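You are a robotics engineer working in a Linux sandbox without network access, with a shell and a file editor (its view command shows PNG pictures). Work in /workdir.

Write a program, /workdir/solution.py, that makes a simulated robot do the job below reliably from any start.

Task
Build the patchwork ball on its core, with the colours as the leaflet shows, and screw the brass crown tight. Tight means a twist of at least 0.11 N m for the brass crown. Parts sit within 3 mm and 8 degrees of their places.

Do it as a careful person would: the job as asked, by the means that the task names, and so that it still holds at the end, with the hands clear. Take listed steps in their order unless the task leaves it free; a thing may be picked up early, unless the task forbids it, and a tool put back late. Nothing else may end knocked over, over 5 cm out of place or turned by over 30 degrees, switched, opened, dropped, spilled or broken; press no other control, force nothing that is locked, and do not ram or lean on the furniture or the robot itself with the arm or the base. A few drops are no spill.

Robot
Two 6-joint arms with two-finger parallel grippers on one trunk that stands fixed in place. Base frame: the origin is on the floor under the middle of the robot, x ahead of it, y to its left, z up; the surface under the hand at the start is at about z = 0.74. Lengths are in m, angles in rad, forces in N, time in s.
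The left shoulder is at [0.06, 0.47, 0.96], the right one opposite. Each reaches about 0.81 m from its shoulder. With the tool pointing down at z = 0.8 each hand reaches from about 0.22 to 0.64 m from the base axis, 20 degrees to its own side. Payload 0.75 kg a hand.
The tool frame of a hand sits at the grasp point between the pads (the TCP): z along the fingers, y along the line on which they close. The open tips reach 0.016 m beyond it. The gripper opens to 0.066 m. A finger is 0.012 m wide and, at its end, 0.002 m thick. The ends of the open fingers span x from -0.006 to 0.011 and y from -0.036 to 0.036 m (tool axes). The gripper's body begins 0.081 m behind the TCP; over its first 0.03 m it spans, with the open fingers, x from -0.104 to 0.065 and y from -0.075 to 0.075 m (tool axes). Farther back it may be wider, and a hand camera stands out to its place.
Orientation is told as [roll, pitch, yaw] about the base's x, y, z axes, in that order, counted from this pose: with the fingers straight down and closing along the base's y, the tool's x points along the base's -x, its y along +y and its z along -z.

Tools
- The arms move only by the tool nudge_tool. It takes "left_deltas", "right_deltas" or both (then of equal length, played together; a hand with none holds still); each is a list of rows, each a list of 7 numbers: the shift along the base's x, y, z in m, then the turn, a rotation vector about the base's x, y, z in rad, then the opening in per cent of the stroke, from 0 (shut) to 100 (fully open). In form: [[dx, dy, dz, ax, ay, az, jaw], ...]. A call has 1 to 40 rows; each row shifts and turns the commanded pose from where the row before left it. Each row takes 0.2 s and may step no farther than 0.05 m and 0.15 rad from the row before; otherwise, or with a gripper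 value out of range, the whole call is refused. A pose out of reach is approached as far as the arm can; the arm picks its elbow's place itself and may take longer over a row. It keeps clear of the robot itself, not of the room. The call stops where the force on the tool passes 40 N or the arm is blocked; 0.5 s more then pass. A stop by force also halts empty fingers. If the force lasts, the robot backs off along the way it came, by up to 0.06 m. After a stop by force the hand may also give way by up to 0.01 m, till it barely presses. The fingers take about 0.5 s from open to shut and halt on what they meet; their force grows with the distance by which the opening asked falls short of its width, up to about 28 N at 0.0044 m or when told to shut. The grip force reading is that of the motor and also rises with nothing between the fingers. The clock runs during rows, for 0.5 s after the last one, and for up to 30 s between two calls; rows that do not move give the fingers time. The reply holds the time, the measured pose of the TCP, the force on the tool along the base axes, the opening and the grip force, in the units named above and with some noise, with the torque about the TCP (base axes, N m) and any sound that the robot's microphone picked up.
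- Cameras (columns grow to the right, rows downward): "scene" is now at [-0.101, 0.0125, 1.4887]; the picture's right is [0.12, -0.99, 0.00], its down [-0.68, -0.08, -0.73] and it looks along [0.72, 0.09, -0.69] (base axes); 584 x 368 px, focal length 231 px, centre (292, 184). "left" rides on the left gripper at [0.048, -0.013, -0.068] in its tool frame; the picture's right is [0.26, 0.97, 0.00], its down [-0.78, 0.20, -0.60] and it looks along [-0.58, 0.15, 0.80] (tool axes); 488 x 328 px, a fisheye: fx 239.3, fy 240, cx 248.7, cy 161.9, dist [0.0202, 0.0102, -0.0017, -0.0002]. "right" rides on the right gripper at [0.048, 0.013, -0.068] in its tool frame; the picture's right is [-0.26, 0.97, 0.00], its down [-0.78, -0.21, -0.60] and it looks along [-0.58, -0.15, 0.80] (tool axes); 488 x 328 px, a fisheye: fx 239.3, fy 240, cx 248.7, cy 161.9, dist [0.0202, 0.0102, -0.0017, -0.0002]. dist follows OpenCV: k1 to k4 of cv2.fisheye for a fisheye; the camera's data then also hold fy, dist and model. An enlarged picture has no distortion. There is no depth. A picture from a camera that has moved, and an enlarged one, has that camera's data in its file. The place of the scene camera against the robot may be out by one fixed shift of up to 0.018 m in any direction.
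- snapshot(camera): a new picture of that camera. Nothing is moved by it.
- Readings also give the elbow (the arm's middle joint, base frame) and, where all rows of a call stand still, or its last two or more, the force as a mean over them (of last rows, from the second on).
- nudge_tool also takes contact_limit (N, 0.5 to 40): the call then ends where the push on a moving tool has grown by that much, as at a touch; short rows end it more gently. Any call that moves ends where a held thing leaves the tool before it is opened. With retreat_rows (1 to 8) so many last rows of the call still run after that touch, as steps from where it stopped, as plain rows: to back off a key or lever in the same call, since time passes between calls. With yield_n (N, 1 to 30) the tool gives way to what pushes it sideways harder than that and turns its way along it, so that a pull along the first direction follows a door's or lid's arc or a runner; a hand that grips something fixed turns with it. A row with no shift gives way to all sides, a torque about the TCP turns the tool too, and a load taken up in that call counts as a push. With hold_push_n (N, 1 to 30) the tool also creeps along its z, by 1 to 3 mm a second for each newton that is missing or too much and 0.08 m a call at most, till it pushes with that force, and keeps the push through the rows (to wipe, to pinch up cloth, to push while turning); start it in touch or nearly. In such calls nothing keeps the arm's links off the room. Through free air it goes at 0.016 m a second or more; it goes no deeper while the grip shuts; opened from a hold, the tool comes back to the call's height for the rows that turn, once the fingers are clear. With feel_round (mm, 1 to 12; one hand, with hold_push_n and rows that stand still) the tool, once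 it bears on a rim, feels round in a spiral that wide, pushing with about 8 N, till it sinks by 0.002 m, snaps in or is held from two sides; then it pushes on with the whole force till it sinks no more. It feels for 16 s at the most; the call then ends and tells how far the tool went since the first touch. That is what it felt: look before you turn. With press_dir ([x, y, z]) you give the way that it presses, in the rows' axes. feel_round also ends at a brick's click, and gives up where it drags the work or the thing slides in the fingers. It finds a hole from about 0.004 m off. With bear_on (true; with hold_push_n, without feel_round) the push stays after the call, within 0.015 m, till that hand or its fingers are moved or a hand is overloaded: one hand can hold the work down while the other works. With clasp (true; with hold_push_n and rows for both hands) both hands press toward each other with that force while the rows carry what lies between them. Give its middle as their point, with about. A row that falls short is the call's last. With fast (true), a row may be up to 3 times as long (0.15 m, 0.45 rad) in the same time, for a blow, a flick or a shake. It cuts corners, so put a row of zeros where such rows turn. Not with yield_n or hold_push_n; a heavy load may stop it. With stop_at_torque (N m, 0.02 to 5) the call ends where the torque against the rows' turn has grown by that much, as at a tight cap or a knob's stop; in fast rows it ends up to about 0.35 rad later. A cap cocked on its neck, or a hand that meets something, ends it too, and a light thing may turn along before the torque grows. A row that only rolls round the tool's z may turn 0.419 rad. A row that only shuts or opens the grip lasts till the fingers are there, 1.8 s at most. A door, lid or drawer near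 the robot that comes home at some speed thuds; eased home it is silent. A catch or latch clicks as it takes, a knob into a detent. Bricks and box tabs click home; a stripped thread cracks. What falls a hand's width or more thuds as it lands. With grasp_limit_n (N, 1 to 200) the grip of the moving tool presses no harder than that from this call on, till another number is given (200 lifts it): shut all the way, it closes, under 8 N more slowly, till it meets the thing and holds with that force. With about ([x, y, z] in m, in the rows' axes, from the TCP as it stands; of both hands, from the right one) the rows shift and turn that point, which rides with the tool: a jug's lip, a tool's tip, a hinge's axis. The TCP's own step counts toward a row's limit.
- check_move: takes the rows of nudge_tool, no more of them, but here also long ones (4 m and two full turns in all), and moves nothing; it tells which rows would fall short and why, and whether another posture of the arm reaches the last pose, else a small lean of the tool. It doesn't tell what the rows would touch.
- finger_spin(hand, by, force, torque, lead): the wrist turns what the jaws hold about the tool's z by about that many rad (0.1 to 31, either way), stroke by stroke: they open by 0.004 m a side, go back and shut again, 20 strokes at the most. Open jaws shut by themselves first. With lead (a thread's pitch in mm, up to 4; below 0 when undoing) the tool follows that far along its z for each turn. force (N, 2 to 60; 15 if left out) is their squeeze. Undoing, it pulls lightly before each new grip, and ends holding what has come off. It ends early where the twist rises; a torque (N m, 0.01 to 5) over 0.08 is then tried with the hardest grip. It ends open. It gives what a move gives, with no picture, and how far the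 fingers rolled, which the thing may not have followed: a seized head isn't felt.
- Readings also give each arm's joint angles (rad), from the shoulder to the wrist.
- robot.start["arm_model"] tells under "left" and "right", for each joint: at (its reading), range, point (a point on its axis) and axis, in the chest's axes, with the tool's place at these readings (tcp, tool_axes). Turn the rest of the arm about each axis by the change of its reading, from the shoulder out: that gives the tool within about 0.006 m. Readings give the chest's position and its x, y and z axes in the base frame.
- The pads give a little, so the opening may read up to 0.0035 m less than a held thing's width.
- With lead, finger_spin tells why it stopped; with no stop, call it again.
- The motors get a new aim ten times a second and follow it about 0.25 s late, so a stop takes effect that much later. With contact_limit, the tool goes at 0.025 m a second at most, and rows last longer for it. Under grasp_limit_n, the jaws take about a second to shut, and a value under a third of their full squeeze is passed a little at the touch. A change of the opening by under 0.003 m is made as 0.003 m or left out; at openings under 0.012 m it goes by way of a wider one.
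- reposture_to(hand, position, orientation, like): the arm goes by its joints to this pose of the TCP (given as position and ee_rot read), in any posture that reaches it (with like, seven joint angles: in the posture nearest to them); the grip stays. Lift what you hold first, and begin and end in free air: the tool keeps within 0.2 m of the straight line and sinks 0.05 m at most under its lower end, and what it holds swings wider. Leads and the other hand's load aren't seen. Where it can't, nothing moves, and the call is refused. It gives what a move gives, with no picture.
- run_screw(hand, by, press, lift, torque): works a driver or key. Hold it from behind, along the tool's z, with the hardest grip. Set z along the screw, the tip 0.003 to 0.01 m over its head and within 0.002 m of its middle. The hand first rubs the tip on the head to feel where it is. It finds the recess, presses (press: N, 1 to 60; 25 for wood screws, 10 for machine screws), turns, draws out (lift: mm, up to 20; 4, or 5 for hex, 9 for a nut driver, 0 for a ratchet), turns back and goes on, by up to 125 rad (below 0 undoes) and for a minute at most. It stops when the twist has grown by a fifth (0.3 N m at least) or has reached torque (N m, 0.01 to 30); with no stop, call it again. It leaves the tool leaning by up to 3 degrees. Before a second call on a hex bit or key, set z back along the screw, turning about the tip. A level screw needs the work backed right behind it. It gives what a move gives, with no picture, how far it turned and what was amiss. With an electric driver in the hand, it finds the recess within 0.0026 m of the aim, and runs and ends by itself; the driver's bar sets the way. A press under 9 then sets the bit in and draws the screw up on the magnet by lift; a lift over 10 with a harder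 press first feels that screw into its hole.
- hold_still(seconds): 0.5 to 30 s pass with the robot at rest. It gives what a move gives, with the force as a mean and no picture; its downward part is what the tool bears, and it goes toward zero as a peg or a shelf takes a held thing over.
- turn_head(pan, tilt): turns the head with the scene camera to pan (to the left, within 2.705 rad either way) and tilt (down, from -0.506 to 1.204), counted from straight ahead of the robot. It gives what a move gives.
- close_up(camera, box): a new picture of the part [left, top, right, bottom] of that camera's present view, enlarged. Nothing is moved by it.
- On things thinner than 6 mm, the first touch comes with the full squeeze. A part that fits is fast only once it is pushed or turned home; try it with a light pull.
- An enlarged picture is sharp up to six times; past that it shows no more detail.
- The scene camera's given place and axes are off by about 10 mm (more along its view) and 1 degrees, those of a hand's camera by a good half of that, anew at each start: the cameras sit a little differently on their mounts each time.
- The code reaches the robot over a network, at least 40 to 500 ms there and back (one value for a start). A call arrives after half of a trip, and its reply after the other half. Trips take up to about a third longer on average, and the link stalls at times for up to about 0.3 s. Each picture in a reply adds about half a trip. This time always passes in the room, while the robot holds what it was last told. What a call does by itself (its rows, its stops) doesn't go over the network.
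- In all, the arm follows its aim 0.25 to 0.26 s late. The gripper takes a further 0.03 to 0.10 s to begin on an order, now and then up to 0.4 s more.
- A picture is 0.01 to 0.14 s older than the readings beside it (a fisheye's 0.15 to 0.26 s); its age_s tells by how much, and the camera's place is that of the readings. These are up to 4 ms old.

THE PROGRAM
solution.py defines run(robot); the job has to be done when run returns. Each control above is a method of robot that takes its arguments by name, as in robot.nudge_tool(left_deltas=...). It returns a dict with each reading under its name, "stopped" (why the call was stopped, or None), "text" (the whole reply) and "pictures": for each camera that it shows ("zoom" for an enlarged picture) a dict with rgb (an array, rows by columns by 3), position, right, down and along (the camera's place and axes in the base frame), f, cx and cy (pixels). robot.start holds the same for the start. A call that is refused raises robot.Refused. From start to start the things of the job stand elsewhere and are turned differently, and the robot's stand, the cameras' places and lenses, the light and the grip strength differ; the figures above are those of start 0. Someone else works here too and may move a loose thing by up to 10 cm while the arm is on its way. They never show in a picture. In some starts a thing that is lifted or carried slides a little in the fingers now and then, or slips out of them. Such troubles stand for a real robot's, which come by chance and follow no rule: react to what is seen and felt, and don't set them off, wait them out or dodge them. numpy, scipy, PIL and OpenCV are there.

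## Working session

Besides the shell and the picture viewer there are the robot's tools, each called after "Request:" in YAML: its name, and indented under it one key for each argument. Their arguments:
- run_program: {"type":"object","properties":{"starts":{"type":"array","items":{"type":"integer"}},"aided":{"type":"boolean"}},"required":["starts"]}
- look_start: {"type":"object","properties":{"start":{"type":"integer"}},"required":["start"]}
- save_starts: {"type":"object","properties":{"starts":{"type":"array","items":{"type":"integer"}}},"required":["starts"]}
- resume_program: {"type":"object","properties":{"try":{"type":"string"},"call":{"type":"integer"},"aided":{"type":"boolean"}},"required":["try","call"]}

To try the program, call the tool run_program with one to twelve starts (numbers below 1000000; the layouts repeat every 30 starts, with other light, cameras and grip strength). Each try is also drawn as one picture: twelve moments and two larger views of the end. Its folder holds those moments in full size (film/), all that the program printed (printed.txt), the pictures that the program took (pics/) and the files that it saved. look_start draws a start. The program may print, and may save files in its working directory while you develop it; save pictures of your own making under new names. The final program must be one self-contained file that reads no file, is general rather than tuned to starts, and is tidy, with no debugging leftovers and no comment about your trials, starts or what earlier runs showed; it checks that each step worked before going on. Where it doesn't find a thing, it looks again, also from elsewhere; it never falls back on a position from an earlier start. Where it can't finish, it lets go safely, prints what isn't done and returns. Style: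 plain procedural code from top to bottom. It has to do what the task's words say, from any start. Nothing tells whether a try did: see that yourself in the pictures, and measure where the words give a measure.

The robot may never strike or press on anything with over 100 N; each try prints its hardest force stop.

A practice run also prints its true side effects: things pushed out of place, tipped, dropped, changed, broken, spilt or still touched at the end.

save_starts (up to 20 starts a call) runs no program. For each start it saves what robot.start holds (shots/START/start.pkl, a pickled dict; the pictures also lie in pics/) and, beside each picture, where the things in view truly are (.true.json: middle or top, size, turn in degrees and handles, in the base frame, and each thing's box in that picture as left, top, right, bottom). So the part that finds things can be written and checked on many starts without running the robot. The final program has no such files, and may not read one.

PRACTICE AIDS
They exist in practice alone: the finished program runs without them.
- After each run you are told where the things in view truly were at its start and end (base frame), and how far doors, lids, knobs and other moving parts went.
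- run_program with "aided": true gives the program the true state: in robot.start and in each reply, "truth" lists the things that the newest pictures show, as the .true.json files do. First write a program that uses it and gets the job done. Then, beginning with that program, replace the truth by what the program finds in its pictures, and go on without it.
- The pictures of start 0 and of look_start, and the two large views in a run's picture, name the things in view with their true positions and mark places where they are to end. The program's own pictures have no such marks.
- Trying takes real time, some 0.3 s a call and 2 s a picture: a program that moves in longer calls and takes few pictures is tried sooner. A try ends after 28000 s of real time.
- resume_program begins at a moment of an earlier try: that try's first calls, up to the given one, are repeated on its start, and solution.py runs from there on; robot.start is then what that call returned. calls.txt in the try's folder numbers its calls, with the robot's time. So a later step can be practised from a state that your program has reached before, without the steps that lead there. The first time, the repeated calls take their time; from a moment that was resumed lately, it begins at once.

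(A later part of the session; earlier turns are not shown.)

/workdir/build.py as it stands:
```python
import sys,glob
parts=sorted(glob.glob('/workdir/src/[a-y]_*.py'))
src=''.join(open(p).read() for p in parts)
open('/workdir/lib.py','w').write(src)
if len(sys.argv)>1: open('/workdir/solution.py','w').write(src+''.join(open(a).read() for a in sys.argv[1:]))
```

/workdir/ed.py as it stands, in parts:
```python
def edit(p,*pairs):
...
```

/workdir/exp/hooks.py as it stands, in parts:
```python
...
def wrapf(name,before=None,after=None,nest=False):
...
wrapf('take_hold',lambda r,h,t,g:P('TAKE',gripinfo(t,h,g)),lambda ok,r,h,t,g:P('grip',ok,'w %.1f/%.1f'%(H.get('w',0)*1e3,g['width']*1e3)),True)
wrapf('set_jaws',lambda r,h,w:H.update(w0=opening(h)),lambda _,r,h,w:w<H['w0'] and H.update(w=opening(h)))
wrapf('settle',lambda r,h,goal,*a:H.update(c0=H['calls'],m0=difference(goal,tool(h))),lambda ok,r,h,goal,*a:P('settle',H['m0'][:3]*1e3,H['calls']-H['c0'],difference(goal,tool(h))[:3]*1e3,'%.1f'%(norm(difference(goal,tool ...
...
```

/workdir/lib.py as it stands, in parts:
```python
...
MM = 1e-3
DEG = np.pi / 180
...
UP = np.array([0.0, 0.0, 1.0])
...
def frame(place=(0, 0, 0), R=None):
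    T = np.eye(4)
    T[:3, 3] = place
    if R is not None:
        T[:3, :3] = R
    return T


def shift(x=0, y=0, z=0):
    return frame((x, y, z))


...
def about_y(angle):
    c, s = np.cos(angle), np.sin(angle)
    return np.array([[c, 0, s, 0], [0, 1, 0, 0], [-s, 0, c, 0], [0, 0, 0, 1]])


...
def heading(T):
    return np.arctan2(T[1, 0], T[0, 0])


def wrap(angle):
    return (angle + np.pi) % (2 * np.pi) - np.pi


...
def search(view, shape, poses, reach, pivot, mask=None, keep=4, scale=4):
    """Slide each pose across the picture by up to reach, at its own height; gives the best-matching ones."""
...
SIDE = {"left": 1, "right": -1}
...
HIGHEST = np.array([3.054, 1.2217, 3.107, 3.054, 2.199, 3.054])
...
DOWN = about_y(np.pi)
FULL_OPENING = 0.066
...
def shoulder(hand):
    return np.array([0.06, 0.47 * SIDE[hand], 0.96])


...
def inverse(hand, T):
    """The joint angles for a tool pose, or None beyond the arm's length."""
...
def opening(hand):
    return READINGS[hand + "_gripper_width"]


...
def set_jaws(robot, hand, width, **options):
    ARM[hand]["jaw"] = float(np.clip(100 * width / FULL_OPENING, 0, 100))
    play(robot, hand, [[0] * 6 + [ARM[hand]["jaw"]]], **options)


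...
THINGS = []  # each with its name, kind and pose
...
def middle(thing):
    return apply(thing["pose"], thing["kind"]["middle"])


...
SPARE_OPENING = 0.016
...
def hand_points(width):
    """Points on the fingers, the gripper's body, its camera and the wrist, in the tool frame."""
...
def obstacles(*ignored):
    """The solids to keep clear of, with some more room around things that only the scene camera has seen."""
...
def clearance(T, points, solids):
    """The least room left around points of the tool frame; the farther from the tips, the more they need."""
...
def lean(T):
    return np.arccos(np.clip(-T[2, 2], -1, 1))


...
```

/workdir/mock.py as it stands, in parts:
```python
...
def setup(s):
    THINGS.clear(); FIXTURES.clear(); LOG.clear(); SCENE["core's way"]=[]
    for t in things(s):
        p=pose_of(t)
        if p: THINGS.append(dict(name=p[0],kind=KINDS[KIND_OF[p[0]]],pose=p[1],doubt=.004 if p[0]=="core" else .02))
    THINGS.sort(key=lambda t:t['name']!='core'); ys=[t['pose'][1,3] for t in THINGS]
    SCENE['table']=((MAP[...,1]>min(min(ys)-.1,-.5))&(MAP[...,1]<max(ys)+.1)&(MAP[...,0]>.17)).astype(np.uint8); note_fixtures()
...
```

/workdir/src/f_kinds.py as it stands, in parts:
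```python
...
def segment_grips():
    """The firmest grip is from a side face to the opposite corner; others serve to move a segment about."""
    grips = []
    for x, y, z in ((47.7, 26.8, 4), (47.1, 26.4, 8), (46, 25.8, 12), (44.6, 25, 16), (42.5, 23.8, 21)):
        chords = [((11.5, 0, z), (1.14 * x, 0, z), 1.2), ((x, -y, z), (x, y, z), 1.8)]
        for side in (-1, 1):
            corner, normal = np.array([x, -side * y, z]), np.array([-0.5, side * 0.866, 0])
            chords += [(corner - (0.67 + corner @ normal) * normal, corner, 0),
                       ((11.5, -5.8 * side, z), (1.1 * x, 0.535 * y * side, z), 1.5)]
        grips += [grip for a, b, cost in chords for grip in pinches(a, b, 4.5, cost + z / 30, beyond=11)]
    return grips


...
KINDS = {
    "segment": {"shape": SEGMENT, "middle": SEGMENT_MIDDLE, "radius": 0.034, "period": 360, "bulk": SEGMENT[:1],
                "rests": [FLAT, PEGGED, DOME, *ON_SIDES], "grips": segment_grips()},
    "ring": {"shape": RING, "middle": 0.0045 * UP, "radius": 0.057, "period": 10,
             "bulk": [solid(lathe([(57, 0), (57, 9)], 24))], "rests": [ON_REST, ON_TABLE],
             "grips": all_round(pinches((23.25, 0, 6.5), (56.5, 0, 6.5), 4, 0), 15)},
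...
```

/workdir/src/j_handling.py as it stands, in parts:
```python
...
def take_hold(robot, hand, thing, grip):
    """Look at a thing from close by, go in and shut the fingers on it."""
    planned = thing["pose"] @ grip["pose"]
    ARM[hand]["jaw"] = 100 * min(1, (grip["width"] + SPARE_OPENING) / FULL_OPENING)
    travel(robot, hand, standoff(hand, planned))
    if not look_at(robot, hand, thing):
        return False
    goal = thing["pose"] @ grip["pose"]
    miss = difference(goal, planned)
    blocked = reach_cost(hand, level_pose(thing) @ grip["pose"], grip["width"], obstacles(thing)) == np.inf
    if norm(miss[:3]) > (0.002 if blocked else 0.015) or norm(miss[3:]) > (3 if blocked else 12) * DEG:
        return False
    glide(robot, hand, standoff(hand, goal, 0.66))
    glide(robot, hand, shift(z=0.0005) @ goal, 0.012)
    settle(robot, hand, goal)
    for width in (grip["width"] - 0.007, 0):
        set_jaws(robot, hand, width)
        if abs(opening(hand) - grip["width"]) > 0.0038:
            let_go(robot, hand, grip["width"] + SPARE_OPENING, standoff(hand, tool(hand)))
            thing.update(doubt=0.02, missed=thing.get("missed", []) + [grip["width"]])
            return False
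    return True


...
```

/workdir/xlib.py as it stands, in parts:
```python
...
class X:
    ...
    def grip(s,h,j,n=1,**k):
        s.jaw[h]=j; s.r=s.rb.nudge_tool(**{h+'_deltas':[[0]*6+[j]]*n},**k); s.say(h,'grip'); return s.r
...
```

```bash
cd /workdir && cat src/i_looking.py src/e_eyes.py; cat far3.py
```

```text
# ---------------------------------------------------------------- moving about and looking

def park(robot, hand):
    goal = shift(0.3, 0.55 * SIDE[hand], 1.08) @ DOWN
    if norm(difference(goal, tool(hand))[:3]) > 0.06:
        follow(robot, hand, route(hand, goal))


def travel(robot, hand, goal):
    park(robot, "left" if hand == "right" else "right")
    return follow(robot, hand, route(hand, goal), rest=1)


def glide(robot, hand, goal, stride=0.02, **options):
    path = [q for q in straight(hand, tool(hand), goal) if q is not None]
    return follow(robot, hand, path, stride, rest=1, **options)


def scene_view(robot):
    """The whole table, pieced together from enlarged pictures of the scene camera."""
    for hand in SIDE:
        park(robot, hand)
    READINGS.update(robot.turn_head(pan=0, tilt=0.9))
    rows, columns = SCENE["picture"]["rgb"].shape[:2]
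    width = int(min(0.6 * SCENE["picture"]["f"], columns / 3))
    height = round(width * rows / columns)
    tiles = [[robot.close_up(camera="scene", box=[left, top, left + width, top + height])["pictures"]["zoom"]
              for left in range(columns // 2 - 3 * width // 2, columns // 2 + width, width)]
             for top in (rows // 2 - height, rows // 2)]
    picture = dict(tiles[0][0], rgb=np.vstack([np.hstack([tile["rgb"] for tile in row]) for row in tiles]))
    SCENE.setdefault("stated", stated_camera(picture))
    return as_view(picture, SCENE.setdefault("eye", SCENE["stated"]))


def find_all(robot, things, count):
    """Look for lost things with the scene camera, then with the hands' cameras, until enough of them are known."""
    def enough():
        return sum(thing["pose"] is not None for thing in things) >= count

    places = [(hand, np.array([x, y * SIDE[hand], TABLE])) for hand in SIDE
              for x, y in ((0.3, 0.12), (0.6, 0.12), (0.6, 0.42), (0.35, 0.5))]
    for hand, place in [("head", None), *places, ("head", None)]:
        if enough():
            return
        if hand == "head":
            view = scene_view(robot)
            SCENE.setdefault("table", table_top(view, colours(view)))
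        elif go_facing(robot, hand, place, 0, 0, 0.24):
            view = close_view(robot, hand, place, 0.2)
        else:
            continue
        find_missing(view, cv2.erode(SCENE["table"], np.ones((9, 9))))
    if not enough():
        raise RuntimeError(f"the {things[0]['name']} part can't be found")


def refind_core(robot):
    """Look for the core, with all that is on it, around the place where it stood."""
    kind, last, core()["doubt"] = core()["kind"], core()["pose"], 0.025
    view = scene_view(robot)
    part, _ = cut_out(view, view["tones"], apply(last, kind["middle"]), 0.22, 384)
    score, pose = best_fit(part, kind, [last @ about_z(angle * DEG) for angle in (0, -15, 15)], 0.12, STANDING, None, 8)
    if score > 0.3:
        core()["pose"] = upright(pose)
    elif kind is KINDS["core"]:
        lose(core())
        find_all(robot, [core()], 1)


def along_ray(eye_pose, ray, height):
    direction = eye_pose[:3, :3] @ ray
    return eye_pose[:3, 3] + direction * (height - eye_pose[2, 3]) / direction[2]


def measured(thing, pose):
    """Take over a hand camera's measurement, and correct the scene camera's place with it."""
    def misfits(step):
        eye_pose = displaced(SCENE["stated"], step)
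        misses = [(along_ray(eye_pose, ray, point[2]) - point)[:2] / 0.003 for ray, point in SCENE["marks"]]
        return np.concatenate([miss / (1 + miss @ miss / 9) ** 0.4 for miss in misses] + [step / 0.015])

    thing.update(pose=upright(pose) if thing is core() else pose, doubt=0.004)
    if "ray" in thing:
        SCENE["marks"].append((thing.pop("ray"), middle(thing)))
        SCENE["eye"] = displaced(SCENE["stated"], least_squares(misfits, np.zeros(6), x_scale=0.01).x)
        for other in THINGS:
            if "ray" in other:
                other["pose"] = frame(along_ray(SCENE["eye"], other["ray"], middle(other)[2]) - middle(other)) @ other["pose"]


def lose(thing):
    thing["pose"] = None
    thing.pop("ray", None)
    thing.pop("grip", None)


def view_of(robot, hand, kind, pose, reach):
    """An enlarged view of a thing, which knows what stands in its way, and the mask of the thing's colours."""
    centre = apply(pose, kind["middle"])
    view = close_view(robot, hand, centre, kind["radius"] + reach + 0.004)
    view["screens"] += [(thing["kind"]["shape"], thing["pose"]) for thing in THINGS
                        if thing["pose"] is not None and thing["pose"] is not pose and norm(middle(thing) - centre) < 0.15]
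    load = ARM[hand].get("load")
    if load and load["kind"] is not kind:
        view["screens"].append((load["kind"]["shape"], held_pose(hand)))
    return view, None if kind is core()["kind"] else colour_mask(view, kind["shape"], pose, kind["middle"], 0.5 * reach)


def look_at(robot, hand, thing):
    """Measure a thing that stands on something; tell whether it is still about there."""
    kind, guess, reach = thing["kind"], thing["pose"], thing["doubt"] + 0.006
    view, mask = view_of(robot, hand, kind, guess, reach)
    poses = [displaced(guess, [0, 0, 0, 0, 0, angle * DEG], kind["middle"]) for angle in (0, -9, 9)]
    score, pose = best_fit(view, kind, poses, reach, STANDING, mask)
    if score < 0.55 and thing is not core():
        fits = [(score, pose), *any_way_up(view, kind, middle(thing), mask)]
        leaning = [fit(view, kind["shape"], start, start, LEANING, kind["middle"], mask) for _, start in fits]
        score, pose = max(fits + [(score - 0.04, pose) for score, pose in leaning], key=score_of)
    if score > 0.42:
        period = kind["period"] * DEG
        measured(thing, pose @ about_z(-period * round(heading(inv(guess) @ pose) / period)))
    elif thing is core():
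        refind_core(robot)
    else:
        SCENE["refuted"].append(middle(thing))
        lose(thing)
    return score > 0.42


def visit(robot, thing):
    """Measure a thing with the nearer hand's camera; tell whether it was there."""
    hand = "left" if middle(thing)[1] > 0 else "right"
    return go_facing(robot, hand, middle(thing), 0, 0, 0.06 + thing["kind"]["radius"]) and look_at(robot, hand, thing)


def held_pose(hand):
    return tool(hand) @ inv(ARM[hand]["load"]["grip"]["pose"])


def look_in_hand(robot, hand):
    """Measure how the load sits in the fingers; tell whether it was made out."""
    thing = ARM[hand]["load"]
    kind, guess = thing["kind"], held_pose(hand)
    view, mask = view_of(robot, hand, kind, guess, 0.008)
    spread = [0.004] * 3 + [0.1] * 3
    score, pose = best_fit(view, kind, [guess], 0.005, spread, mask, 2)
    if score < 0.53:
        swings = [tool(hand) @ shift(z=0.01 + slip) @ about_y(swing * DEG) @ about_x(roll * DEG) @ shift(z=-0.01)
                  @ inv(thing["grip"]["pose"])
                  for swing in range(-50, 51, 10) for slip, roll in ((0, 0), (0.005, 0), (0, 18), (0, -18))]
        score, pose = max((score, pose), best_fit(view, kind, swings, 0.012, spread, mask), key=score_of)
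    if score > 0.4:
        thing["grip"] = dict(thing["grip"], pose=inv(pose) @ tool(hand))
    return score > 0.4


def go_facing(robot, hand, point, spin, roll, distance):
    """Face a point from as nearly above as the arm allows; tell whether there was a way."""
    bearing = np.arctan2(*(point - shoulder(hand))[1::-1])
    for extra in np.arange(0, 0.3, 0.03):
        for tilt in np.arange(15, 66, 5) * DEG:
            T = (frame(point) @ about_z(bearing) @ about_x(roll * DEG) @ about_y(-tilt) @ about_z(spin * DEG) @ DOWN
                 @ shift(z=-distance - extra))
            if strain(hand, T) < 0.3 and clearance(T, hand_points(FULL_OPENING), obstacles()) > 0.015:
                travel(robot, hand, T)
                return True
    return False


def sight_core(robot, hand, reach):
    """Measure the bare core freely, and learn the arm's errors from it."""
    guess = core()["pose"]
    view = close_view(robot, hand, apply(guess, 0.07 * UP), 0.085 + reach / 2)
    poses = [shift(z=reach * height) @ guess @ about_z(angle * DEG) for height in (0, -0.3, 0.3) for angle in (0, -8, 8)]
    score, pose = best_fit(view, core()["kind"], poses, reach, [0.02] * 3 + [0.1] * 3, None)
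    if score > 0.5:
        SIGHTINGS.append((hand, motor_angles(hand), inv(eye(hand)) @ pose, len(SITES) - 1))
        calibrate()
        core().update(pose=site_pose(SITES[-1]), doubt=0.004)
    return score > 0.5


def new_site():
    SITES.append(np.r_[core()["pose"][:2, 3], heading(core()["pose"])])


def study_core(robot, hands, views):
    """Let the hands look at the core from several sides; tell whether it was seen and stayed where it was."""
    new_site()
    for hand in hands:
        for spin, roll in views:
            first = not any(sighting[0] == hand for sighting in SIGHTINGS)
            place = apply(core()["pose"], CORE_PIVOT)
            if go_facing(robot, hand, place, spin, roll, 0.13 if first else 0.1):
                if not sight_core(robot, hand, 0.06 if first else 0.03):
                    refind_core(robot)
                    if norm(apply(core()["pose"], CORE_PIVOT) - place) > 0.04:
                        return False
    core()["pose"] = site_pose(SITES[-1])
    return any(sighting[3] == len(SITES) - 1 for sighting in SIGHTINGS)


# ---------------------------------------------------------------- hand cameras and their calibration

SIGHTINGS = []  # measurements of the core, from which the joints' offsets and the cameras' mounts are learned
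SITES = []  # the places (x, y, heading) at which the core has stood
CORE_PIVOT = (0, 0, 0.1)


def eye(hand):
    return tool(hand) @ ARM[hand]["mount"]


def close_view(robot, hand, centre, radius):
    """An enlarged view of a ball of space, or None if the hand's camera doesn't face it."""
    focal, middle, size = ARM[hand]["lens"]
    x, y, z = apply(inv(eye(hand)), centre)
    angle = np.arctan2(np.hypot(x, y), z)
    at = middle + focal * angle * np.array([x, y]) / np.hypot(x, y)
    half = np.clip(focal * np.arcsin(min(1, radius / norm([x, y, z]))), 40, size.min() / 2)
    at = np.clip(at, half, size - half)
    picture = robot.close_up(camera=hand, box=np.r_[at - half, at + half].astype(int).tolist())["pictures"]["zoom"]
    return as_view(picture, eye(hand), [(finger_shapes(opening(hand)), tool(hand))])


def learn_mount(robot, hand):
    """Find the camera's true place on the hand from how it sees the open fingers."""
    lens = robot.start["pictures"][hand]
    ARM[hand]["lens"] = lens["f"], np.array([lens["cx"], lens["cy"]]), np.array(lens["rgb"].shape[1::-1])
    picture = robot.close_up(camera=hand, box=[84, 0, 412, 328])["pictures"]["zoom"]
    stated = inv(tool(hand)) @ stated_camera(picture)
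    view, fingers = as_view(picture, stated), finger_shapes(opening(hand))
    light = view["tones"][..., 0]
    dark = np.clip((np.percentile(light, 75) - light) / 0.5, 0, 1).astype(np.float32)
    starts = [search(view, fingers, [frame(stated[:3, 2] * depth)], 0.012, (0, 0, 0), dark, keep=1)[0]
              for depth in (-0.016, -0.008, 0, 0.008, 0.016)]
    score, pose = max((fit(view, fingers, start, np.eye(4), [0.01] * 3 + [0.012] * 3, stated[:3, 3], dark)
                       for start in starts), key=score_of)
    ARM[hand]["mount"] = ARM[hand]["first mount"] = inv(pose) @ stated
    return score


def site_pose(site):
    return shift(site[0], site[1], TABLE) @ about_z(site[2])


def upright(pose):
    return site_pose([*pose[:2, 3], heading(pose)])


def calibrate():
    """Fit the joints' offsets, the cameras' mounts and the core's places to all sightings."""
    def unpack(values):
        for hand, part in zip(SIDE, values[:24].reshape(2, 12)):
            ARM[hand]["offset"] = part[:6]
            ARM[hand]["mount"] = ARM[hand]["first mount"] @ frame(part[6:9], turn(part[9:]))
            ARM[hand]["learned"] = part
        SITES[:] = values[24:].reshape(-1, 3)

    def misfits(values):
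        unpack(values)
        misses = [difference(forward(hand, angles + ARM[hand]["offset"]) @ ARM[hand]["mount"] @ seen,
                             site_pose(SITES[site]), CORE_PIVOT) / ([0.4 * MM] * 3 + [0.15 * DEG] * 3)
                  for hand, angles, seen, site in SIGHTINGS]
        tamed = [miss / (1 + miss @ miss / 50) ** 0.25 for miss in misses]
        return np.concatenate(tamed + [values[:24] / np.tile([2.5 * DEG] * 6 + [1.5 * MM] * 3 + [0.5 * DEG] * 3, 2)])

    values = np.concatenate([ARM[hand].get("learned", np.zeros(12)) for hand in SIDE] + SITES)
    unpack(least_squares(misfits, values, x_scale=0.01, max_nfev=8).x)
from mock import *
def margins(h,T):
    q=inverse(h,T)
    if q is None: return None
    return HIGHEST[1]-q[1],q[4],q[3],q[5]
def seg_grips(zs):
    grips=[]
    for z in zs:
        r=np.sqrt(56.73**2-(z+6.1)**2); half=30*DEG-np.arcsin(1.3/r)
        P=lambda a:np.array([r*np.cos(a)-1.25,r*np.sin(a),z])
        grips+=[dict(g,tag='ia%d'%z) for g in pinches((11.5,0,z),P(0),4.5,0)]
        grips+=[dict(g,tag='cc%d'%z) for g in pinches(P(half),P(-half),4.5,0)]
        for side in(-1,1):
            c,n=P(-side*half),np.array([-.5,side*.866,0])
            grips+=[dict(g,tag='sc%d'%z) for g in pinches(c-(.67+c@n)*n,c,4.5,0)]
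            grips+=[dict(g,tag='id%d'%z) for g in pinches((11.5,-5.8*side,z),P(side*15*DEG),4.5,0)]
    return grips
G=seg_grips((8,16,22,28,34))
for s,name in ((3,'blue'),(5,'crown'),(8,'blue'),(8,'cream'),(10,'blue'),(27,'cream'),(23,'cream'),(19,'blue')):
    setup(s)
    t=max((t for t in THINGS if t['name']==name),key=lambda t:min(norm(middle(t)[:2]-shoulder(h)[:2]) for h in SIDE))
    h=min(SIDE,key=lambda h:norm(middle(t)-shoulder(h))); best={}
    print(s,name,'yaw rel. bearing %.0f'%(wrap(heading(t['pose'])-np.arctan2(*(middle(t)-shoulder(h))[1::-1]))/DEG),'near',[(o['name'],int(norm(middle(o)-middle(t))*1e3)) for o in THINGS if 0<norm(middle(o)-middle(t))<.16])
    for g in (G if name!='crown' else t['kind']['grips']):
        T=t['pose']@g['pose']; m=margins(h,T)
        if m and abs(m[3])<3 and m[0]>-.01:
            pts=hand_points(min(FULL_OPENING,g['width']+SPARE_OPENING)); c=clearance(T,pts,[])
            if c>0: best.setdefault(g.get('tag',''),[]).append((min(m[0],m[1]/4),m,lean(T)/DEG,clearance(T,pts,FIXTURES)))
    for k,v in sorted(best.items(),key=lambda kv:-max(o[0] for o in kv[1]))[:4]:
        o=max(v,key=lambda o:o[0]); print('   ',k,'sh %.3f q4 %.2f q3 %.2f q5 %.2f'%o[1],'lean %.0f fix %.1f'%(o[2],o[3]*1e3))
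```

```bash
cd /workdir && export OMP_NUM_THREADS=1 && python3 build.py && cat > far4.py <<'E'
from mock import *
def seg_grips(z,beyond,step=2.5):
    r=np.sqrt(56.73**2-(z+6.1)**2); half=30*DEG-np.arcsin(1.3/r)
    P=lambda a:np.array([r*np.cos(a)-1.25,r*np.sin(a),z])
    out=[]
    ch=[('ia',(11.5,0,z),P(0)),('cc',P(half),P(-half))]
    for side in(-1,1):
        c,n=P(-side*half),np.array([-.5,side*.866,0])
        ch+=[('sc',c-(.67+c@n)*n,c),('id',(11.5,-5.8*side,z),P(side*15*DEG))]
    for tag,a,b in ch:
      for first, second in ((a, b), (b, a)):
        y = np.subtract(second, first) / norm(np.subtract(second, first))
        x = np.cross(y, UP) / norm(np.cross(y, UP))
        chord = frame(np.add(a, b) / 2 * MM, np.c_[x, y, np.cross(x, y)])
        for spin in np.arange(0, 360, step) * DEG:
            ahead = beyond * np.sin(spin) * abs(np.sin(spin)) * (np.cos(spin) < 0)
            out.append({"pose": chord @ shift(ahead * MM) @ about_y(spin) @ shift(-2.5 * MM, 0, (4.5 - 16) * MM),'tag':tag,"width": norm(np.subtract(a, b)) * MM})
    return out
for s,name in ((3,'blue'),(10,'blue'),(8,'blue'),(8,'cream')):
    setup(s)
    t=max((t for t in THINGS if t['name']==name),key=lambda t:min(norm(middle(t)[:2]-shoulder(h)[:2]) for h in SIDE))
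    h=min(SIDE,key=lambda h:norm(middle(t)-shoulder(h)))
    print(s,name,'dist %.3f'%norm(middle(t)[:2]-shoulder(h)[:2]),'yaw rel. bearing %.0f'%(wrap(heading(t['pose'])-np.arctan2(*(middle(t)-shoulder(h))[1::-1]))/DEG))
    for z in (8,12,16,21,26):
        row=[]
        for beyond in (0,6,9,11):
            best=None
            for g in seg_grips(z,beyond):
                T=t['pose']@g['pose']
                if lean(T)>62*DEG: continue
                q=inverse(h,T)
                if q is None: continue
                pts=hand_points(min(FULL_OPENING,g['width']+SPARE_OPENING))
                if clearance(T,pts,obstacles(t))<0 or q[4]<.14 or abs(q[3])>2.27 or abs(q[5])>2.98: continue
                m=HIGHEST[1]-q[1]
                if best is None or m>best[0]: best=(m,g['tag'],lean(T)/DEG,q[4],q[2])
            row.append('%+.3f %s l%.0f q4 %.2f q2 %.2f'%best if best else '      none                 ')
        print('  z',z,' | '.join(row))
E
python3 far4.py
```

```text
3 blue dist 0.741 yaw rel. bearing -29
  z 8       none                  |       none                  |       none                  |       none                 
  z 12       none                  |       none                  |       none                  |       none                 
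  z 16       none                  |       none                  |       none                  |       none                 
  z 21       none                  |       none                  |       none                  |       none                 
  z 26       none                  |       none                  |       none                  |       none                 
10 blue dist 0.725 yaw rel. bearing -9
  z 8       none                  |       none                  |       none                  |       none                 
  z 12       none                  |       none                  |       none                  |       none                 
  z 16       none                  |       none                  |       none                  |       none                 
  z 21       none                  |       none                  |       none                  |       none                 
  z 26 +0.022 cc l45 q4 0.48 q2 0.70 |       none                  |       none                  |       none                 
8 blue dist 0.735 yaw rel. bearing 33
  z 8       none                  |       none                  |       none                  |       none                 
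  z 12       none                  |       none                  |       none                  |       none                 
  z 16       none                  |       none                  |       none                  |       none                 
  z 21       none                  |       none                  |       none                  |       none                 
  z 26       none                  |       none                  |       none                  |       none                 
8 cream dist 0.733 yaw rel. bearing 27
  z 8       none                  |       none                  |       none                  |       none                 
  z 12       none                  |       none                  |       none                  |       none                 
  z 16       none                  |       none                  |       none                  |       none                 
  z 21 +0.031 sc l45 q4 0.43 q2 0.73 | +0.013 sc l45 q4 0.45 q2 0.70 | +0.003 sc l45 q4 0.46 q2 0.68 | -0.004 sc l45 q4 0.47 q2 0.66
  z 26 +0.072 sc l48 q4 0.34 q2 0.83 | +0.055 sc l48 q4 0.36 q2 0.79 | +0.046 sc l48 q4 0.37 q2 0.77 | +0.040 sc l48 q4 0.38 q2 0.76
```

```bash
cd /workdir && export OMP_NUM_THREADS=1 && sed -i 's/clearance(T,pts,obstacles(t))<0/clearance(T,pts,FIXTURES)<0/' far4.py && python3 far4.py; python3 mock.py "[3,10,8]"; grep -n "blue" runs/039_start3/log.txt | head -20
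```

```text
3 blue dist 0.741 yaw rel. bearing -29
  z 8 -0.002 sc l52 q4 0.22 q2 0.79 | -0.012 sc l55 q4 0.16 q2 0.79 | -0.023 sc l55 q4 0.17 q2 0.77 | -0.031 sc l55 q4 0.18 q2 0.75
  z 12 +0.011 sc l52 q4 0.22 q2 0.80 | +0.001 sc l55 q4 0.16 q2 0.80 | -0.010 sc l55 q4 0.17 q2 0.78 | -0.017 sc l55 q4 0.18 q2 0.77
  z 16 +0.025 sc l52 q4 0.22 q2 0.81 | +0.015 sc l55 q4 0.16 q2 0.82 | +0.004 sc l55 q4 0.17 q2 0.80 | -0.003 sc l55 q4 0.18 q2 0.78
  z 21 +0.043 sc l52 q4 0.21 q2 0.83 | +0.033 sc l55 q4 0.16 q2 0.84 | +0.023 sc l55 q4 0.17 q2 0.82 | +0.016 sc l55 q4 0.17 q2 0.80
  z 26 +0.062 sc l52 q4 0.21 q2 0.86 | +0.053 sc l55 q4 0.15 q2 0.86 | +0.043 sc l55 q4 0.16 q2 0.84 | +0.036 sc l55 q4 0.17 q2 0.83
10 blue dist 0.725 yaw rel. bearing -9
  z 8       none                  |       none                  |       none                  |       none                 
  z 12       none                  |       none                  |       none                  |       none                 
  z 16 -0.005 cc l48 q4 0.42 q2 0.70 | -0.027 cc l48 q4 0.44 q2 0.66 |       none                  |       none                 
  z 21 +0.037 cc l50 q4 0.33 q2 0.80 | +0.018 cc l50 q4 0.35 q2 0.76 | +0.008 cc l50 q4 0.36 q2 0.73 | +0.001 cc l50 q4 0.37 q2 0.72
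  z 26 +0.074 cc l52 q4 0.26 q2 0.88 | +0.056 cc l52 q4 0.27 q2 0.84 | +0.047 cc l52 q4 0.28 q2 0.82 | +0.041 cc l52 q4 0.28 q2 0.81
8 blue dist 0.735 yaw rel. bearing 33
  z 8 +0.032 sc l52 q4 0.18 q2 0.86 | +0.014 sc l52 q4 0.20 q2 0.82 | +0.004 sc l52 q4 0.22 q2 0.80 | +0.005 sc l55 q4 0.15 q2 0.83
  z 12 +0.044 sc l52 q4 0.19 q2 0.87 | +0.026 sc l52 q4 0.21 q2 0.83 | +0.024 sc l55 q4 0.14 q2 0.85 | +0.017 sc l55 q4 0.15 q2 0.84
  z 16 +0.057 sc l52 q4 0.19 q2 0.88 | +0.039 sc l52 q4 0.21 q2 0.84 | +0.037 sc l55 q4 0.14 q2 0.87 | +0.031 sc l55 q4 0.15 q2 0.85
  z 21 +0.074 sc l52 q4 0.19 q2 0.90 | +0.056 sc l52 q4 0.21 q2 0.86 | +0.054 sc l55 q4 0.14 q2 0.88 | +0.048 sc l55 q4 0.15 q2 0.87
  z 26 +0.092 sc l52 q4 0.19 q2 0.92 | +0.075 sc l52 q4 0.21 q2 0.88 | +0.073 sc l55 q4 0.14 q2 0.90 | +0.067 sc l55 q4 0.15 q2 0.89
8 cream dist 0.733 yaw rel. bearing 27
  z 8 -0.015 sc l45 q4 0.44 q2 0.68 | -0.036 sc l45 q4 0.46 q2 0.64 | -0.047 sc l45 q4 0.47 q2 0.62 |       none                 
  z 12 +0.021 sc l48 q4 0.35 q2 0.77 | +0.002 sc l48 q4 0.37 q2 0.73 | -0.007 sc l48 q4 0.38 q2 0.71 | -0.014 sc l48 q4 0.39 q2 0.70
  z 16 +0.051 sc l50 q4 0.26 q2 0.84 | +0.033 sc l50 q4 0.28 q2 0.80 | +0.024 sc l50 q4 0.29 q2 0.78 | +0.017 sc l50 q4 0.30 q2 0.77
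  z 21 +0.079 sc l52 q4 0.18 q2 0.91 | +0.062 sc l52 q4 0.20 q2 0.87 | +0.053 sc l52 q4 0.21 q2 0.85 | +0.047 sc l52 q4 0.22 q2 0.84
  z 26 +0.097 sc l52 q4 0.18 q2 0.93 | +0.081 sc l52 q4 0.20 q2 0.89 | +0.072 sc l52 q4 0.21 q2 0.88 | +0.066 sc l52 q4 0.21 q2 0.86
3 13s (creR0) pullR24>41,-7 pullR24>29,0 | redL14/12 redL0/48 bluL14/12 bluL0/48 creL14/12 creL14/12 (rinR45) rinR0/39 bluL0/24 (redL29) (croL45) FAIL lost blue
10 10s (bluR0) pullR24>29,0 | redL14/12 redL14/12 bluL14/12 bluL24/12 creL14/12 creL0/48 rinR4/39 bluR0/24 (creR19) FAIL lost blue
8 22s (redR0) (creR0) (redL0) pullL24>40,5 pullL24>29,0 | redL14/12 redL14/12 bluL14/12 bluL0/48 creL14/12 creL14/12 (rinR19) rinR0/39 bluR0/24 bluL50/20 creR0/30 (creR50) creR0/30 redR0/28 redL0/28 (croL44) croL0/6
80: 142  374  ===== fit_part blue
81: 142  374  TAKE blue left at [532.6 173.8 777.3] lean 16 cost 0.1 q [-0.6  0.7  1.4  0.2  0.8  2.7]
93: 165  433  #42 INSPECT [-0.2  0.2  2.1  0.1 -0.3 -2.4] | TRUE blue  r 33 az -2 z 57 yaw -2 tilt 180
95: 165  433  ===== fit_part blue
96: 165  433  TAKE blue left at [509.6 250.9 777.4] lean 4 cost 0.1 q [-0.4  0.7  1.4 -0.1  1.   1.9]
108: 188  488  #48 INSPECT [ 0.   0.   2.1 -1.1  0.4  0.2] | TRUE blue  r 33 az 1 z 57 yaw 0 tilt 179
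165: 280  727  ===== fit_part blue
166: 280  727  TAKE blue left at [442.3  38.5 755.4] lean 1 cost 0.4 q [-0.8  1.   0.9 -0.   1.2  1.7]
178: 304  790  #75 INSPECT [-1.   0.2  2.1  0.4  0.4  0.7] | TRUE blue  r 33 az 0 z 109 yaw 1 tilt 0
180: 304  790  ===== fit_part blue
182: 304  790   TAKE blue right at [673.7 -61.8 757.2] lean 50 cost 0.5 q [ 0.6  1.2  0.8  0.1  0.3 -0.1]
187: 313  813   TAKE blue right at [671.8 -64.4 757.8] lean 49 cost 0.4 q [ 0.6  1.2  0.8  0.1  0.3 -0.1]
202: 338  860  found [('blue', [703, -57])]
206: 348  880  found [('blue', [704, -58])]
210: 358  901  found [('blue', 'MISSING')]
211: 360  911  found [('blue', 'MISSING')]
212: 362  916  found [('blue', 'MISSING')]
213: 364  920  found [('blue', 'MISSING')]
214: 366  923  found [('blue', 'MISSING')]
215: 369  930  found [('blue', 'MISSING')]
```

```bash
cd /workdir && cat > leanstat.py <<'E'
import glob,re
for d in sorted(glob.glob('runs/0[3-9]*')):
    try: L=open(d+'/log.txt').read().splitlines()
    except: continue
    for i,l in enumerate(L):
        m=re.search(r'TAKE (red|blue|cream) (\w+) at \[(.*?)\] lean (\d+) cost ([\d.]+)',l)
        if m and int(m.group(4))>=20:
            out=[]
            for k in L[i+1:i+16]:
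                if 'TAKE' in k: break
                if 'grip ' in k: out.append(k.split('grip')[1].strip())
                if 'look_in_hand' in k and len(out)==1: out.append(k.split('look_in_hand')[1].strip()[:55])
                if 'threaded' in k or 'SET DOWN' in k or 'found' in k: out.append(k[10:].strip()[:20])
            if out and 'w 0.0' not in out[0]: print(d[5:],m.group(1)[:3],m.group(2)[0],m.group(3).split()[2],'L',m.group(4),'c',m.group(5),*out)
E
python3 leanstat.py | cut -c1-190
```

```text
034_start11 blu l 775.3 L 25 c 0.1 True w 45.6/46.4 n1 0.69 [-0.4  0.6 -0.3] [0.7 0.3 1. ] threaded (60, 45)
034_start2 red l 777. L 21 c 0.1 True w 45.4/46.4 n1 0.69 [ 0.1 -0.2 -0.3] [0.3 1.2 0.1] threaded (180, 1)
034_start3 blu r 757.2 L 55 c 2.5 False w 66.0/45.2
034_start3 blu r 758.1 L 50 c 2.5 False w 61.0/45.2
034_start4 blu l 776.1 L 26 c 0.1 True w 45.3/46.4 n1 0.68 [-0.1 -1.  -0.3] [-1.6  1.   0.3]
034_start4 blu r 755.5 L 21 c 0.5 True w 43.9/43.3 n1 0.64 [ 0.8  0.9 -2.5] [ 1.  -1.7 -1.4] threaded (0, 30)
034_start6 blu r 756. L 34 c 0.4 False w 60.7/44.7
034_start6 blu r 758.4 L 38 c 0.5 True w 36.1/43.3 found [('blue', [590
034_start6 blu l 756. L 41 c 0.5 True w 43.7/43.3 n1 0.71 [-1.2  0.6 -0.6] [-2.5 -1.6 -0.9] threaded (180, 34)
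034_start6 cre l 758.5 L 30 c 0.3 True w 44.7/45.7 n1 0.64 [-2.   1.   0.4] [-0.4 -0.3  0.4]
034_start8 red l 756.1 L 26 c 0.1 True w 45.6/46.4 n1 0.69 [-0.2  1.1  0.5] [ 0.4 -0.5 -0.5] threaded None SET DOWN
034_start8 red l 754.3 L 20 c 0.1 True w 45.6/46.4 n1 0.63 [-0.1 -0.8  0.2] [-0.1  0.4 -0.8] threaded None SET DOWN
034_start8 red l 755.7 L 20 c 0.1 True w 45.6/46.4 n1 0.64 [-0.1 -1.5  0.4] [ 0.4  0.7 -0.5] threaded None SET DOWN
034_start8 red l 755.7 L 20 c 0.1 True w 45.6/46.4 n1 0.66 [-1.3 -0.5  0.2] [ 0.   0.4 -1.2] threaded None SET DOWN
034_start8 red l 755.7 L 20 c 0.1 True w 45.6/46.4 n1 0.66 [ 0.5 -0.4  0.2] [1.1 0.5 0.2] threaded None SET DOWN
034_start8 red l 755.9 L 20 c 0.1 True w 45.6/46.4 n1 0.64 [-0.7  0.3 -0. ] [ 0.4  0.2 -0.2] threaded None SET DOWN
034_start8 red l 755.8 L 20 c 0.1 True w 45.6/46.4 n1 0.65 [-0.7 -0.   0.3] [ 0.4  0.1 -0. ] threaded None SET DOWN
034_start8 red l 755.8 L 20 c 0.1 True w 45.6/46.4 n1 0.65 [-0.8 -0.8  0.3] [ 0.4  0.3 -0.7] threaded None SET DOWN
034_start8 red l 755.9 L 20 c 0.1 True w 45.6/46.4 n1 0.65 [-0.3  1.5 -0.7] [2.  0.8 0.7] threaded None SET DOWN
034_start8 red l 756.1 L 20 c 0.1 True w 45.6/46.4 n1 0.64 [ 0.4 -0.6  1. ] [ 0.   0.9 -0.5] threaded None SET DOWN
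034_start8 red l 756.2 L 20 c 0.1 True w 45.6/46.4 n1 0.64 [-0.5  1.6 -0.3] [ 0.7  0.2 -0.2] threaded None SET DOWN
034_start8 red l 755.8 L 20 c 0.1 True w 45.6/46.4 n1 0.65 [-1.7 -2.  -0.1] [-0.2  0.6 -0.8] threaded None SET DOWN
039_start1 blu r 755.3 L 35 c 0.4 True w 44.5/44.7 n1 0.69 [-2.6  1.  -0.5] [ 2.2 -0.6  0.3] threaded (180, 3)
039_start1 cre r 759. L 24 c 0.3 True w 44.8/45.7 n1 0.61 [ 1.1 -0.2 -0.2] [0.8 0.5 1.2] SET DOWN
039_start11 red l 776.2 L 20 c 0.1 True w 45.6/46.4 n1 0.73 [ 1.4  1.1 -0.1] [ 0.9  0.9 -1.2] threaded (180, 3)
039_start11 blu l 775.3 L 26 c 0.1 True w 45.6/46.4 n1 0.69 [-0.4  0.4 -0.2] [ 0.2 -0.   0.2] threaded (60, 6)
039_start11 blu r 778. L 36 c 0.1 True w 45.6/46.4 n1 0.65 [-0.3  0.5  1.3] [1.2 0.3 0.7] threaded (-120, 44)
039_start12 cre r 758. L 40 c 0.4 True w 43.7/44.7 n1 0.71 [-1.9  0.6 -0.8] [ 4.3 -0.5  0.4] SET DOWN
039_start2 red l 776.9 L 21 c 0.1 True w 45.7/46.4 n1 0.69 [-0.2  0.5 -0.1] [ 1.4  1.3 -0.3] threaded (180, 52)
039_start3 blu r 757.2 L 50 c 0.5 False w 36.7/43.3
039_start3 blu r 757.8 L 49 c 0.4 False w 36.7/44.7
039_start8 blu l 755.1 L 51 c 0.4 True w 44.0/44.7 n1 0.66 [-2.1  0.1  0.1] [ 3.5 -1.5  0.5] SET DOWN
039_start8 cre r 756.1 L 50 c 1.5 False w 33.8/40.7
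039_start8 cre r 760.4 L 49 c 0.5 False w 33.8/43.3 found [('cream', [72 found [('cream', 'MI found [('cream', 'MI found [('cream', 'MI found [('cream', 'MI found [('cream', 'MI found [('cre
043_start3 blu r 757.2 L 50 c 0.5 False w 36.7/43.3
043_start3 blu r 757.7 L 49 c 0.4 False w 36.7/44.7
045_start3 blu r 757.2 L 50 c 0.5 True w 43.6/43.3 n1 0.71 [-0.7  1.3  0.4] [-0.3  0.4 -0.5] SET DOWN found [('blue', [466
```

```bash
cd /workdir && export OMP_NUM_THREADS=1 && python3 - <<'E'
from ed import edit
edit('src/f_kinds.py',
 ("(44.6, 25, 16), (42.5, 23.8, 21)):","(44.6, 25, 16), (42.5, 23.8, 21), (39.9, 22.3, 26)):"),
 ("cost + z / 30, beyond=11)","cost + z / 25, beyond=9)"))
edit('src/j_handling.py',
 ("""    for width in (grip["width"] - 0.007, 0):
        set_jaws(robot, hand, width)
""","""    slippery = thing["kind"] is KINDS["segment"] and lean(goal) > 35 * DEG  # a hard, slanting grip may shoot it away
    for width in (grip["width"] - 0.007, 0):
        set_jaws(robot, hand, width, grasp_limit_n=10 if slippery else 200)
"""))
edit('exp/hooks.py',("wrapf('set_jaws',lambda r,h,w:H.update(w0=opening(h)),lambda _,r,h,w:w<","wrapf('set_jaws',lambda r,h,w,**k:H.update(w0=opening(h)),lambda _,r,h,w,**k:w<"))
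E
python3 - <<'E'
import numpy as np
for z in (21,26):
    r=np.sqrt(56.73**2-(z+6.1)**2); half=np.radians(30)-np.arcsin(1.3/r); print(z,r*np.cos(half)-1.25,r*np.sin(half))
E
python3 build.py && (python3 mock.py "[3,8,5,19]" > m0.txt & python3 mock.py "[10,23,24,27]" > m1.txt; wait); cat m0.txt m1.txt; cat exp/x42.py
```

```text
21 42.54678058673671 23.784972361498383
26 39.89252616224381 22.252537855019657
3 17s (creR0) pullR24>41,-7 pullR24>29,0 | redL14/12 redL0/48 bluL14/12 bluL0/48 creL14/12 creL14/12 (rinR45) rinR0/39 bluL0/24 (bluR50*) bluR0/24 creR0/24 creR0/30 redR0/28 redL24/30 (croL45) croL0/6
8 20s (redR0) (creR0) (redL0) pullL24>40,5 pullL24>29,0 | redL14/12 redL14/12 bluL14/12 bluL0/48 creL14/12 creL14/12 (rinR19) rinR0/39 bluR0/24 bluL50/20 creR0/30 (creR50) creR0/30 redR0/28 redL0/28 (croL44) croL0/6
5 14s pullR24>29,0 | redL24/12 (redL19) redL24/56 bluL24/12 (bluL30) bluL25/60 creL14/12 creL9/20 rinR0/39 bluR34/24 (bluR24*) bluR0/24 creR0/24 creR0/20 redR0/28 redR0/28 (croL50) croL0/6
19 21s (redL4) pullL29>42,4 pullL24>29,0 | redL14/12 redL14/12 bluL14/12 bluL0/48 creL14/12 creL0/48 (rinR30) rinR0/39 bluR0/24 (bluL50*) bluL0/24 creR0/24 creR0/28 redL0/28 redR0/28 (croL19) croL0/6
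10 17s (bluR0) pullR24>29,0 | redL14/12 redL14/12 bluL14/12 bluL24/12 creL14/12 creL0/48 rinR4/39 bluR0/24 (bluR50*) bluR0/24 creR0/24 (creR14) creR0/28 redR0/28 redR0/28 (croR44) croR0/6
23 15s (bluL0) pullL24>36,3 pullL24>29,0 | redL14/12 redL9/20 bluL14/12 bluL14/12 creL14/12 creL0/48 rinR4/39 bluR0/24 bluL0/24 creL45/30 (creR50*) creR0/30 redR0/28 redR0/28 (croL34) croL0/6
24 16s (bluR0) pullR25>39,-4 pullR24>29,0 | redL14/12 redL19/12 bluL14/12 bluL0/48 creL14/12 creL14/12 rinR0/39 bluR0/24 (creR14) (bluR50) bluR0/28 creR0/30 (creR45*) creR0/30 redR0/28 redR0/28 (croL24) croL0/6
27 16s (redR34) (creL54*) (creL4) pullL34>56,2 pullL29>40,2 pullL24>29,0 | redL14/12 redL14/12 bluL14/12 bluL24/12 creL14/12 creL0/48 rinR0/39 bluR0/24 bluR40/26 creL0/24 creL0/24 redR0/28 redR0/28 croL0/6
RESUME='/workdir/runs/039_start3/state9.pkl'
real_settle=settle
def settle(robot,h,goal,*a):
    if not a:
        d=goal[:3,2]*[1,1,0]; goal=frame(0.005*d/norm(d))@goal
        glide(robot,h,goal,0.004)
    real_settle(robot,h,goal,*a); P('q',joints(h)*57.3)
STOP=10
```

```bash
cd /workdir && cat > exp/x43.py <<'E'
RESUME='/workdir/runs/039_start3/state9.pkl'
STOP=10
E
python3 build.py exp/hooks.py exp/x43.py
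```

```text
(no output)
```

Request:
resume_program:
  try: "039_start3"
  call: 304
  aided: true

```text
start 3: the program ran to its end; ended at 879 s after 36 calls; force stops 0; side effects: none; picture: runs/046_start3/film.png
truly, at the start (base frame, m): ball core stand middle [0.564, -0.073, 0.81], turned -90.0 degrees; red ball segment middle [0.422, 0.231, 0.773], turned -163.0 degrees; blue ball segment middle [0.531, 0.18, 0.773], turned -163.0 degrees; cream ball segment middle [0.399, 0.308, 0.773], turned -163.0 degrees; red ball segment middle [0.485, 0.334, 0.773], turned -163.0 degrees; blue ball segment middle [0.508, 0.257, 0.773], turned -163.0 degrees; cream ball segment middle [0.445, 0.154, 0.773], turned -163.0 degrees; blue ball segment middle [0.442, 0.043, 0.761], turned -178.0 degrees; cream ball segment middle [0.533, -0.502, 0.761], turned -68.0 degrees; red ball segment middle [0.566, 0.043, 0.761], turned 23.0 degrees; blue ball segment middle [0.674, -0.055, 0.761], turned 5.0 degrees; cream ball segment middle [0.329, -0.055, 0.761], turned 46.0 degrees; red ball segment middle [0.534, -0.19, 0.761], turned 48.0 degrees; gold braid ring middle [0.756, -0.245, 0.768], turned -101.0 degrees; brass crown middle [0.66, 0.068, 0.756], turned -21.0 degrees; segment peg board middle [0.478, 0.248, 0.757], turned -73.0 degrees
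truly, at the end (base frame, m): ball core stand middle [0.312, -0.001, 0.81], turned -89.0 degrees; red ball segment middle [0.284, -0.018, 0.797], turned -148.0 degrees; blue ball segment middle [0.312, 0.032, 0.797], turned 90.0 degrees; cream ball segment middle [0.342, -0.017, 0.797], turned -29.0 degrees; red ball segment middle [0.341, 0.016, 0.797], turned 31.0 degrees; blue ball segment middle [0.313, -0.034, 0.797], turned -89.0 degrees; cream ball segment middle [0.284, 0.015, 0.797], turned 151.0 degrees; blue ball segment middle [0.34, 0.016, 0.849], turned 32.0 degrees; cream ball segment middle [0.533, -0.502, 0.761], turned -68.0 degrees; red ball segment middle [0.566, 0.043, 0.761], turned 23.0 degrees; blue ball segment middle [0.284, -0.018, 0.849], turned -150.0 degrees; cream ball segment middle [0.41, -0.266, 0.761], turned -179.0 degrees; red ball segment middle [0.534, -0.19, 0.761], turned 48.0 degrees; gold braid ring middle [0.312, -0.001, 0.823], turned 23.0 degrees; brass crown middle [0.66, 0.068, 0.756], turned -21.0 degrees; segment peg board middle [0.471, 0.254, 0.757], turned -73.0 degrees
```

```bash
cd /workdir && cut -c1-200 runs/046_start3/log.txt
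```

```text
 304  791  START c(off)z21 c(off)z21 b(off)z21 r(off)z21 r(off)z21 b+0 c+0 r+0 c+0 r+1 b+1
 304  791  ===== fit_part blue
 304  791  MAKE WAY
 304  791   TAKE blue right at [673.7 -61.8 757.2] lean 50 cost 1.0 q [ 0.6  1.2  0.8  0.1  0.3 -0.1]
 307  801    #0 look_at n3 0.67 [-1.6 -2.9  0.4] [-0.7  0.7 -0.2] err [-1.9 -9.6  0.6] lean 50
 310  807    settle [-3.7  2.1 -0.8] 1 [-1.4  0.1  0.7] 0.1
 312  811   grip True w 41.3/38.6
 314  813   #1 look_in_hand n1 0.68 [ 1.   1.1 -0.7] [0.8 0.7 3.8] err [-1.4 -8.5  0.5] lean 49
 314  813   SET DOWN
 316  825    settle [ 0.8  0.2 -0.3] 0 [ 0.8  0.2 -0.3] 0.6
 319  830    #2 look_at n3 0.70 [-0.3 -0.5 -0.4] [ 1.  -0.7 -0.5] err [-4.1 -4.7  0.9] lean 51
 319  830  TAKE blue right at [ 450.8 -388.7  757.9] lean 1 cost 0.3 q [0.2 0.5 1.9 0.  0.7 0.2]
 321  837   #3 look_at n3 0.66 [-1.6 -0.9  1.6] [-0.6  0.  -0.4] err [-5.8 -5.6  2.5] lean 1
 323  842   settle [ 0.4 -0.4 -0.1] 0 [ 0.4 -0.4 -0.1] 0.2
 325  845  grip True w 44.7/45.7
 327  848  #4 look_in_hand n1 0.64 [0.2 0.3 0.3] [0.1 0.1 0.2] err [-6.3 -4.7  2.5] lean 0
 327  848  THREAD
 329  852   #5 check_core n1 0.71 [-0.   0.1 -0.1] [-0.   0.   0.5] err [ 0.1 -4.  -0.1] lean 1
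 331  856   #6 look_in_hand n1 0.63 [-0.7 -0.6  0.7] [-0.4  0.7 -1.6] err [ 0.3 -3.6  0.9] lean 0
 336  873   stirred 3.5,-3.2|11(4) -0.2,-2.0|7(3) 0.6,-0.4|5(3) -0.5,0.7|2(2) -0.4,0.4|0(3)
 337  873   #7 look_in_hand n1 0.61 [-0.  -0.   0.1] [-0.2  0.2  0.1] err [ 0.1 -3.9 -0. ] lean 1
 337  873  threaded (180, 33)
 340  878  #8 INSPECT [ 0.5  1.2  2.9  0.7 -0.7 -3.6] | TRUE blue  r 33 az 0 z 109 yaw -1 tilt 0
 340  878  CHECKPOINT 10
 340  878  FINAL c(off)z21 c(off)z21 r(off)z21 r(off)z21 b+0 c+0 r+0 b-1 c+0 r+1 b+1 b-1 ([348.0, 69.0, -0.0], -21.0, 0, 'core', [0.312, -0.001], -89.0) cpu 4
 340  878  END
```

```bash
cd /workdir && python3 build.py exp/hooks.py
```

```text
(no output)
```

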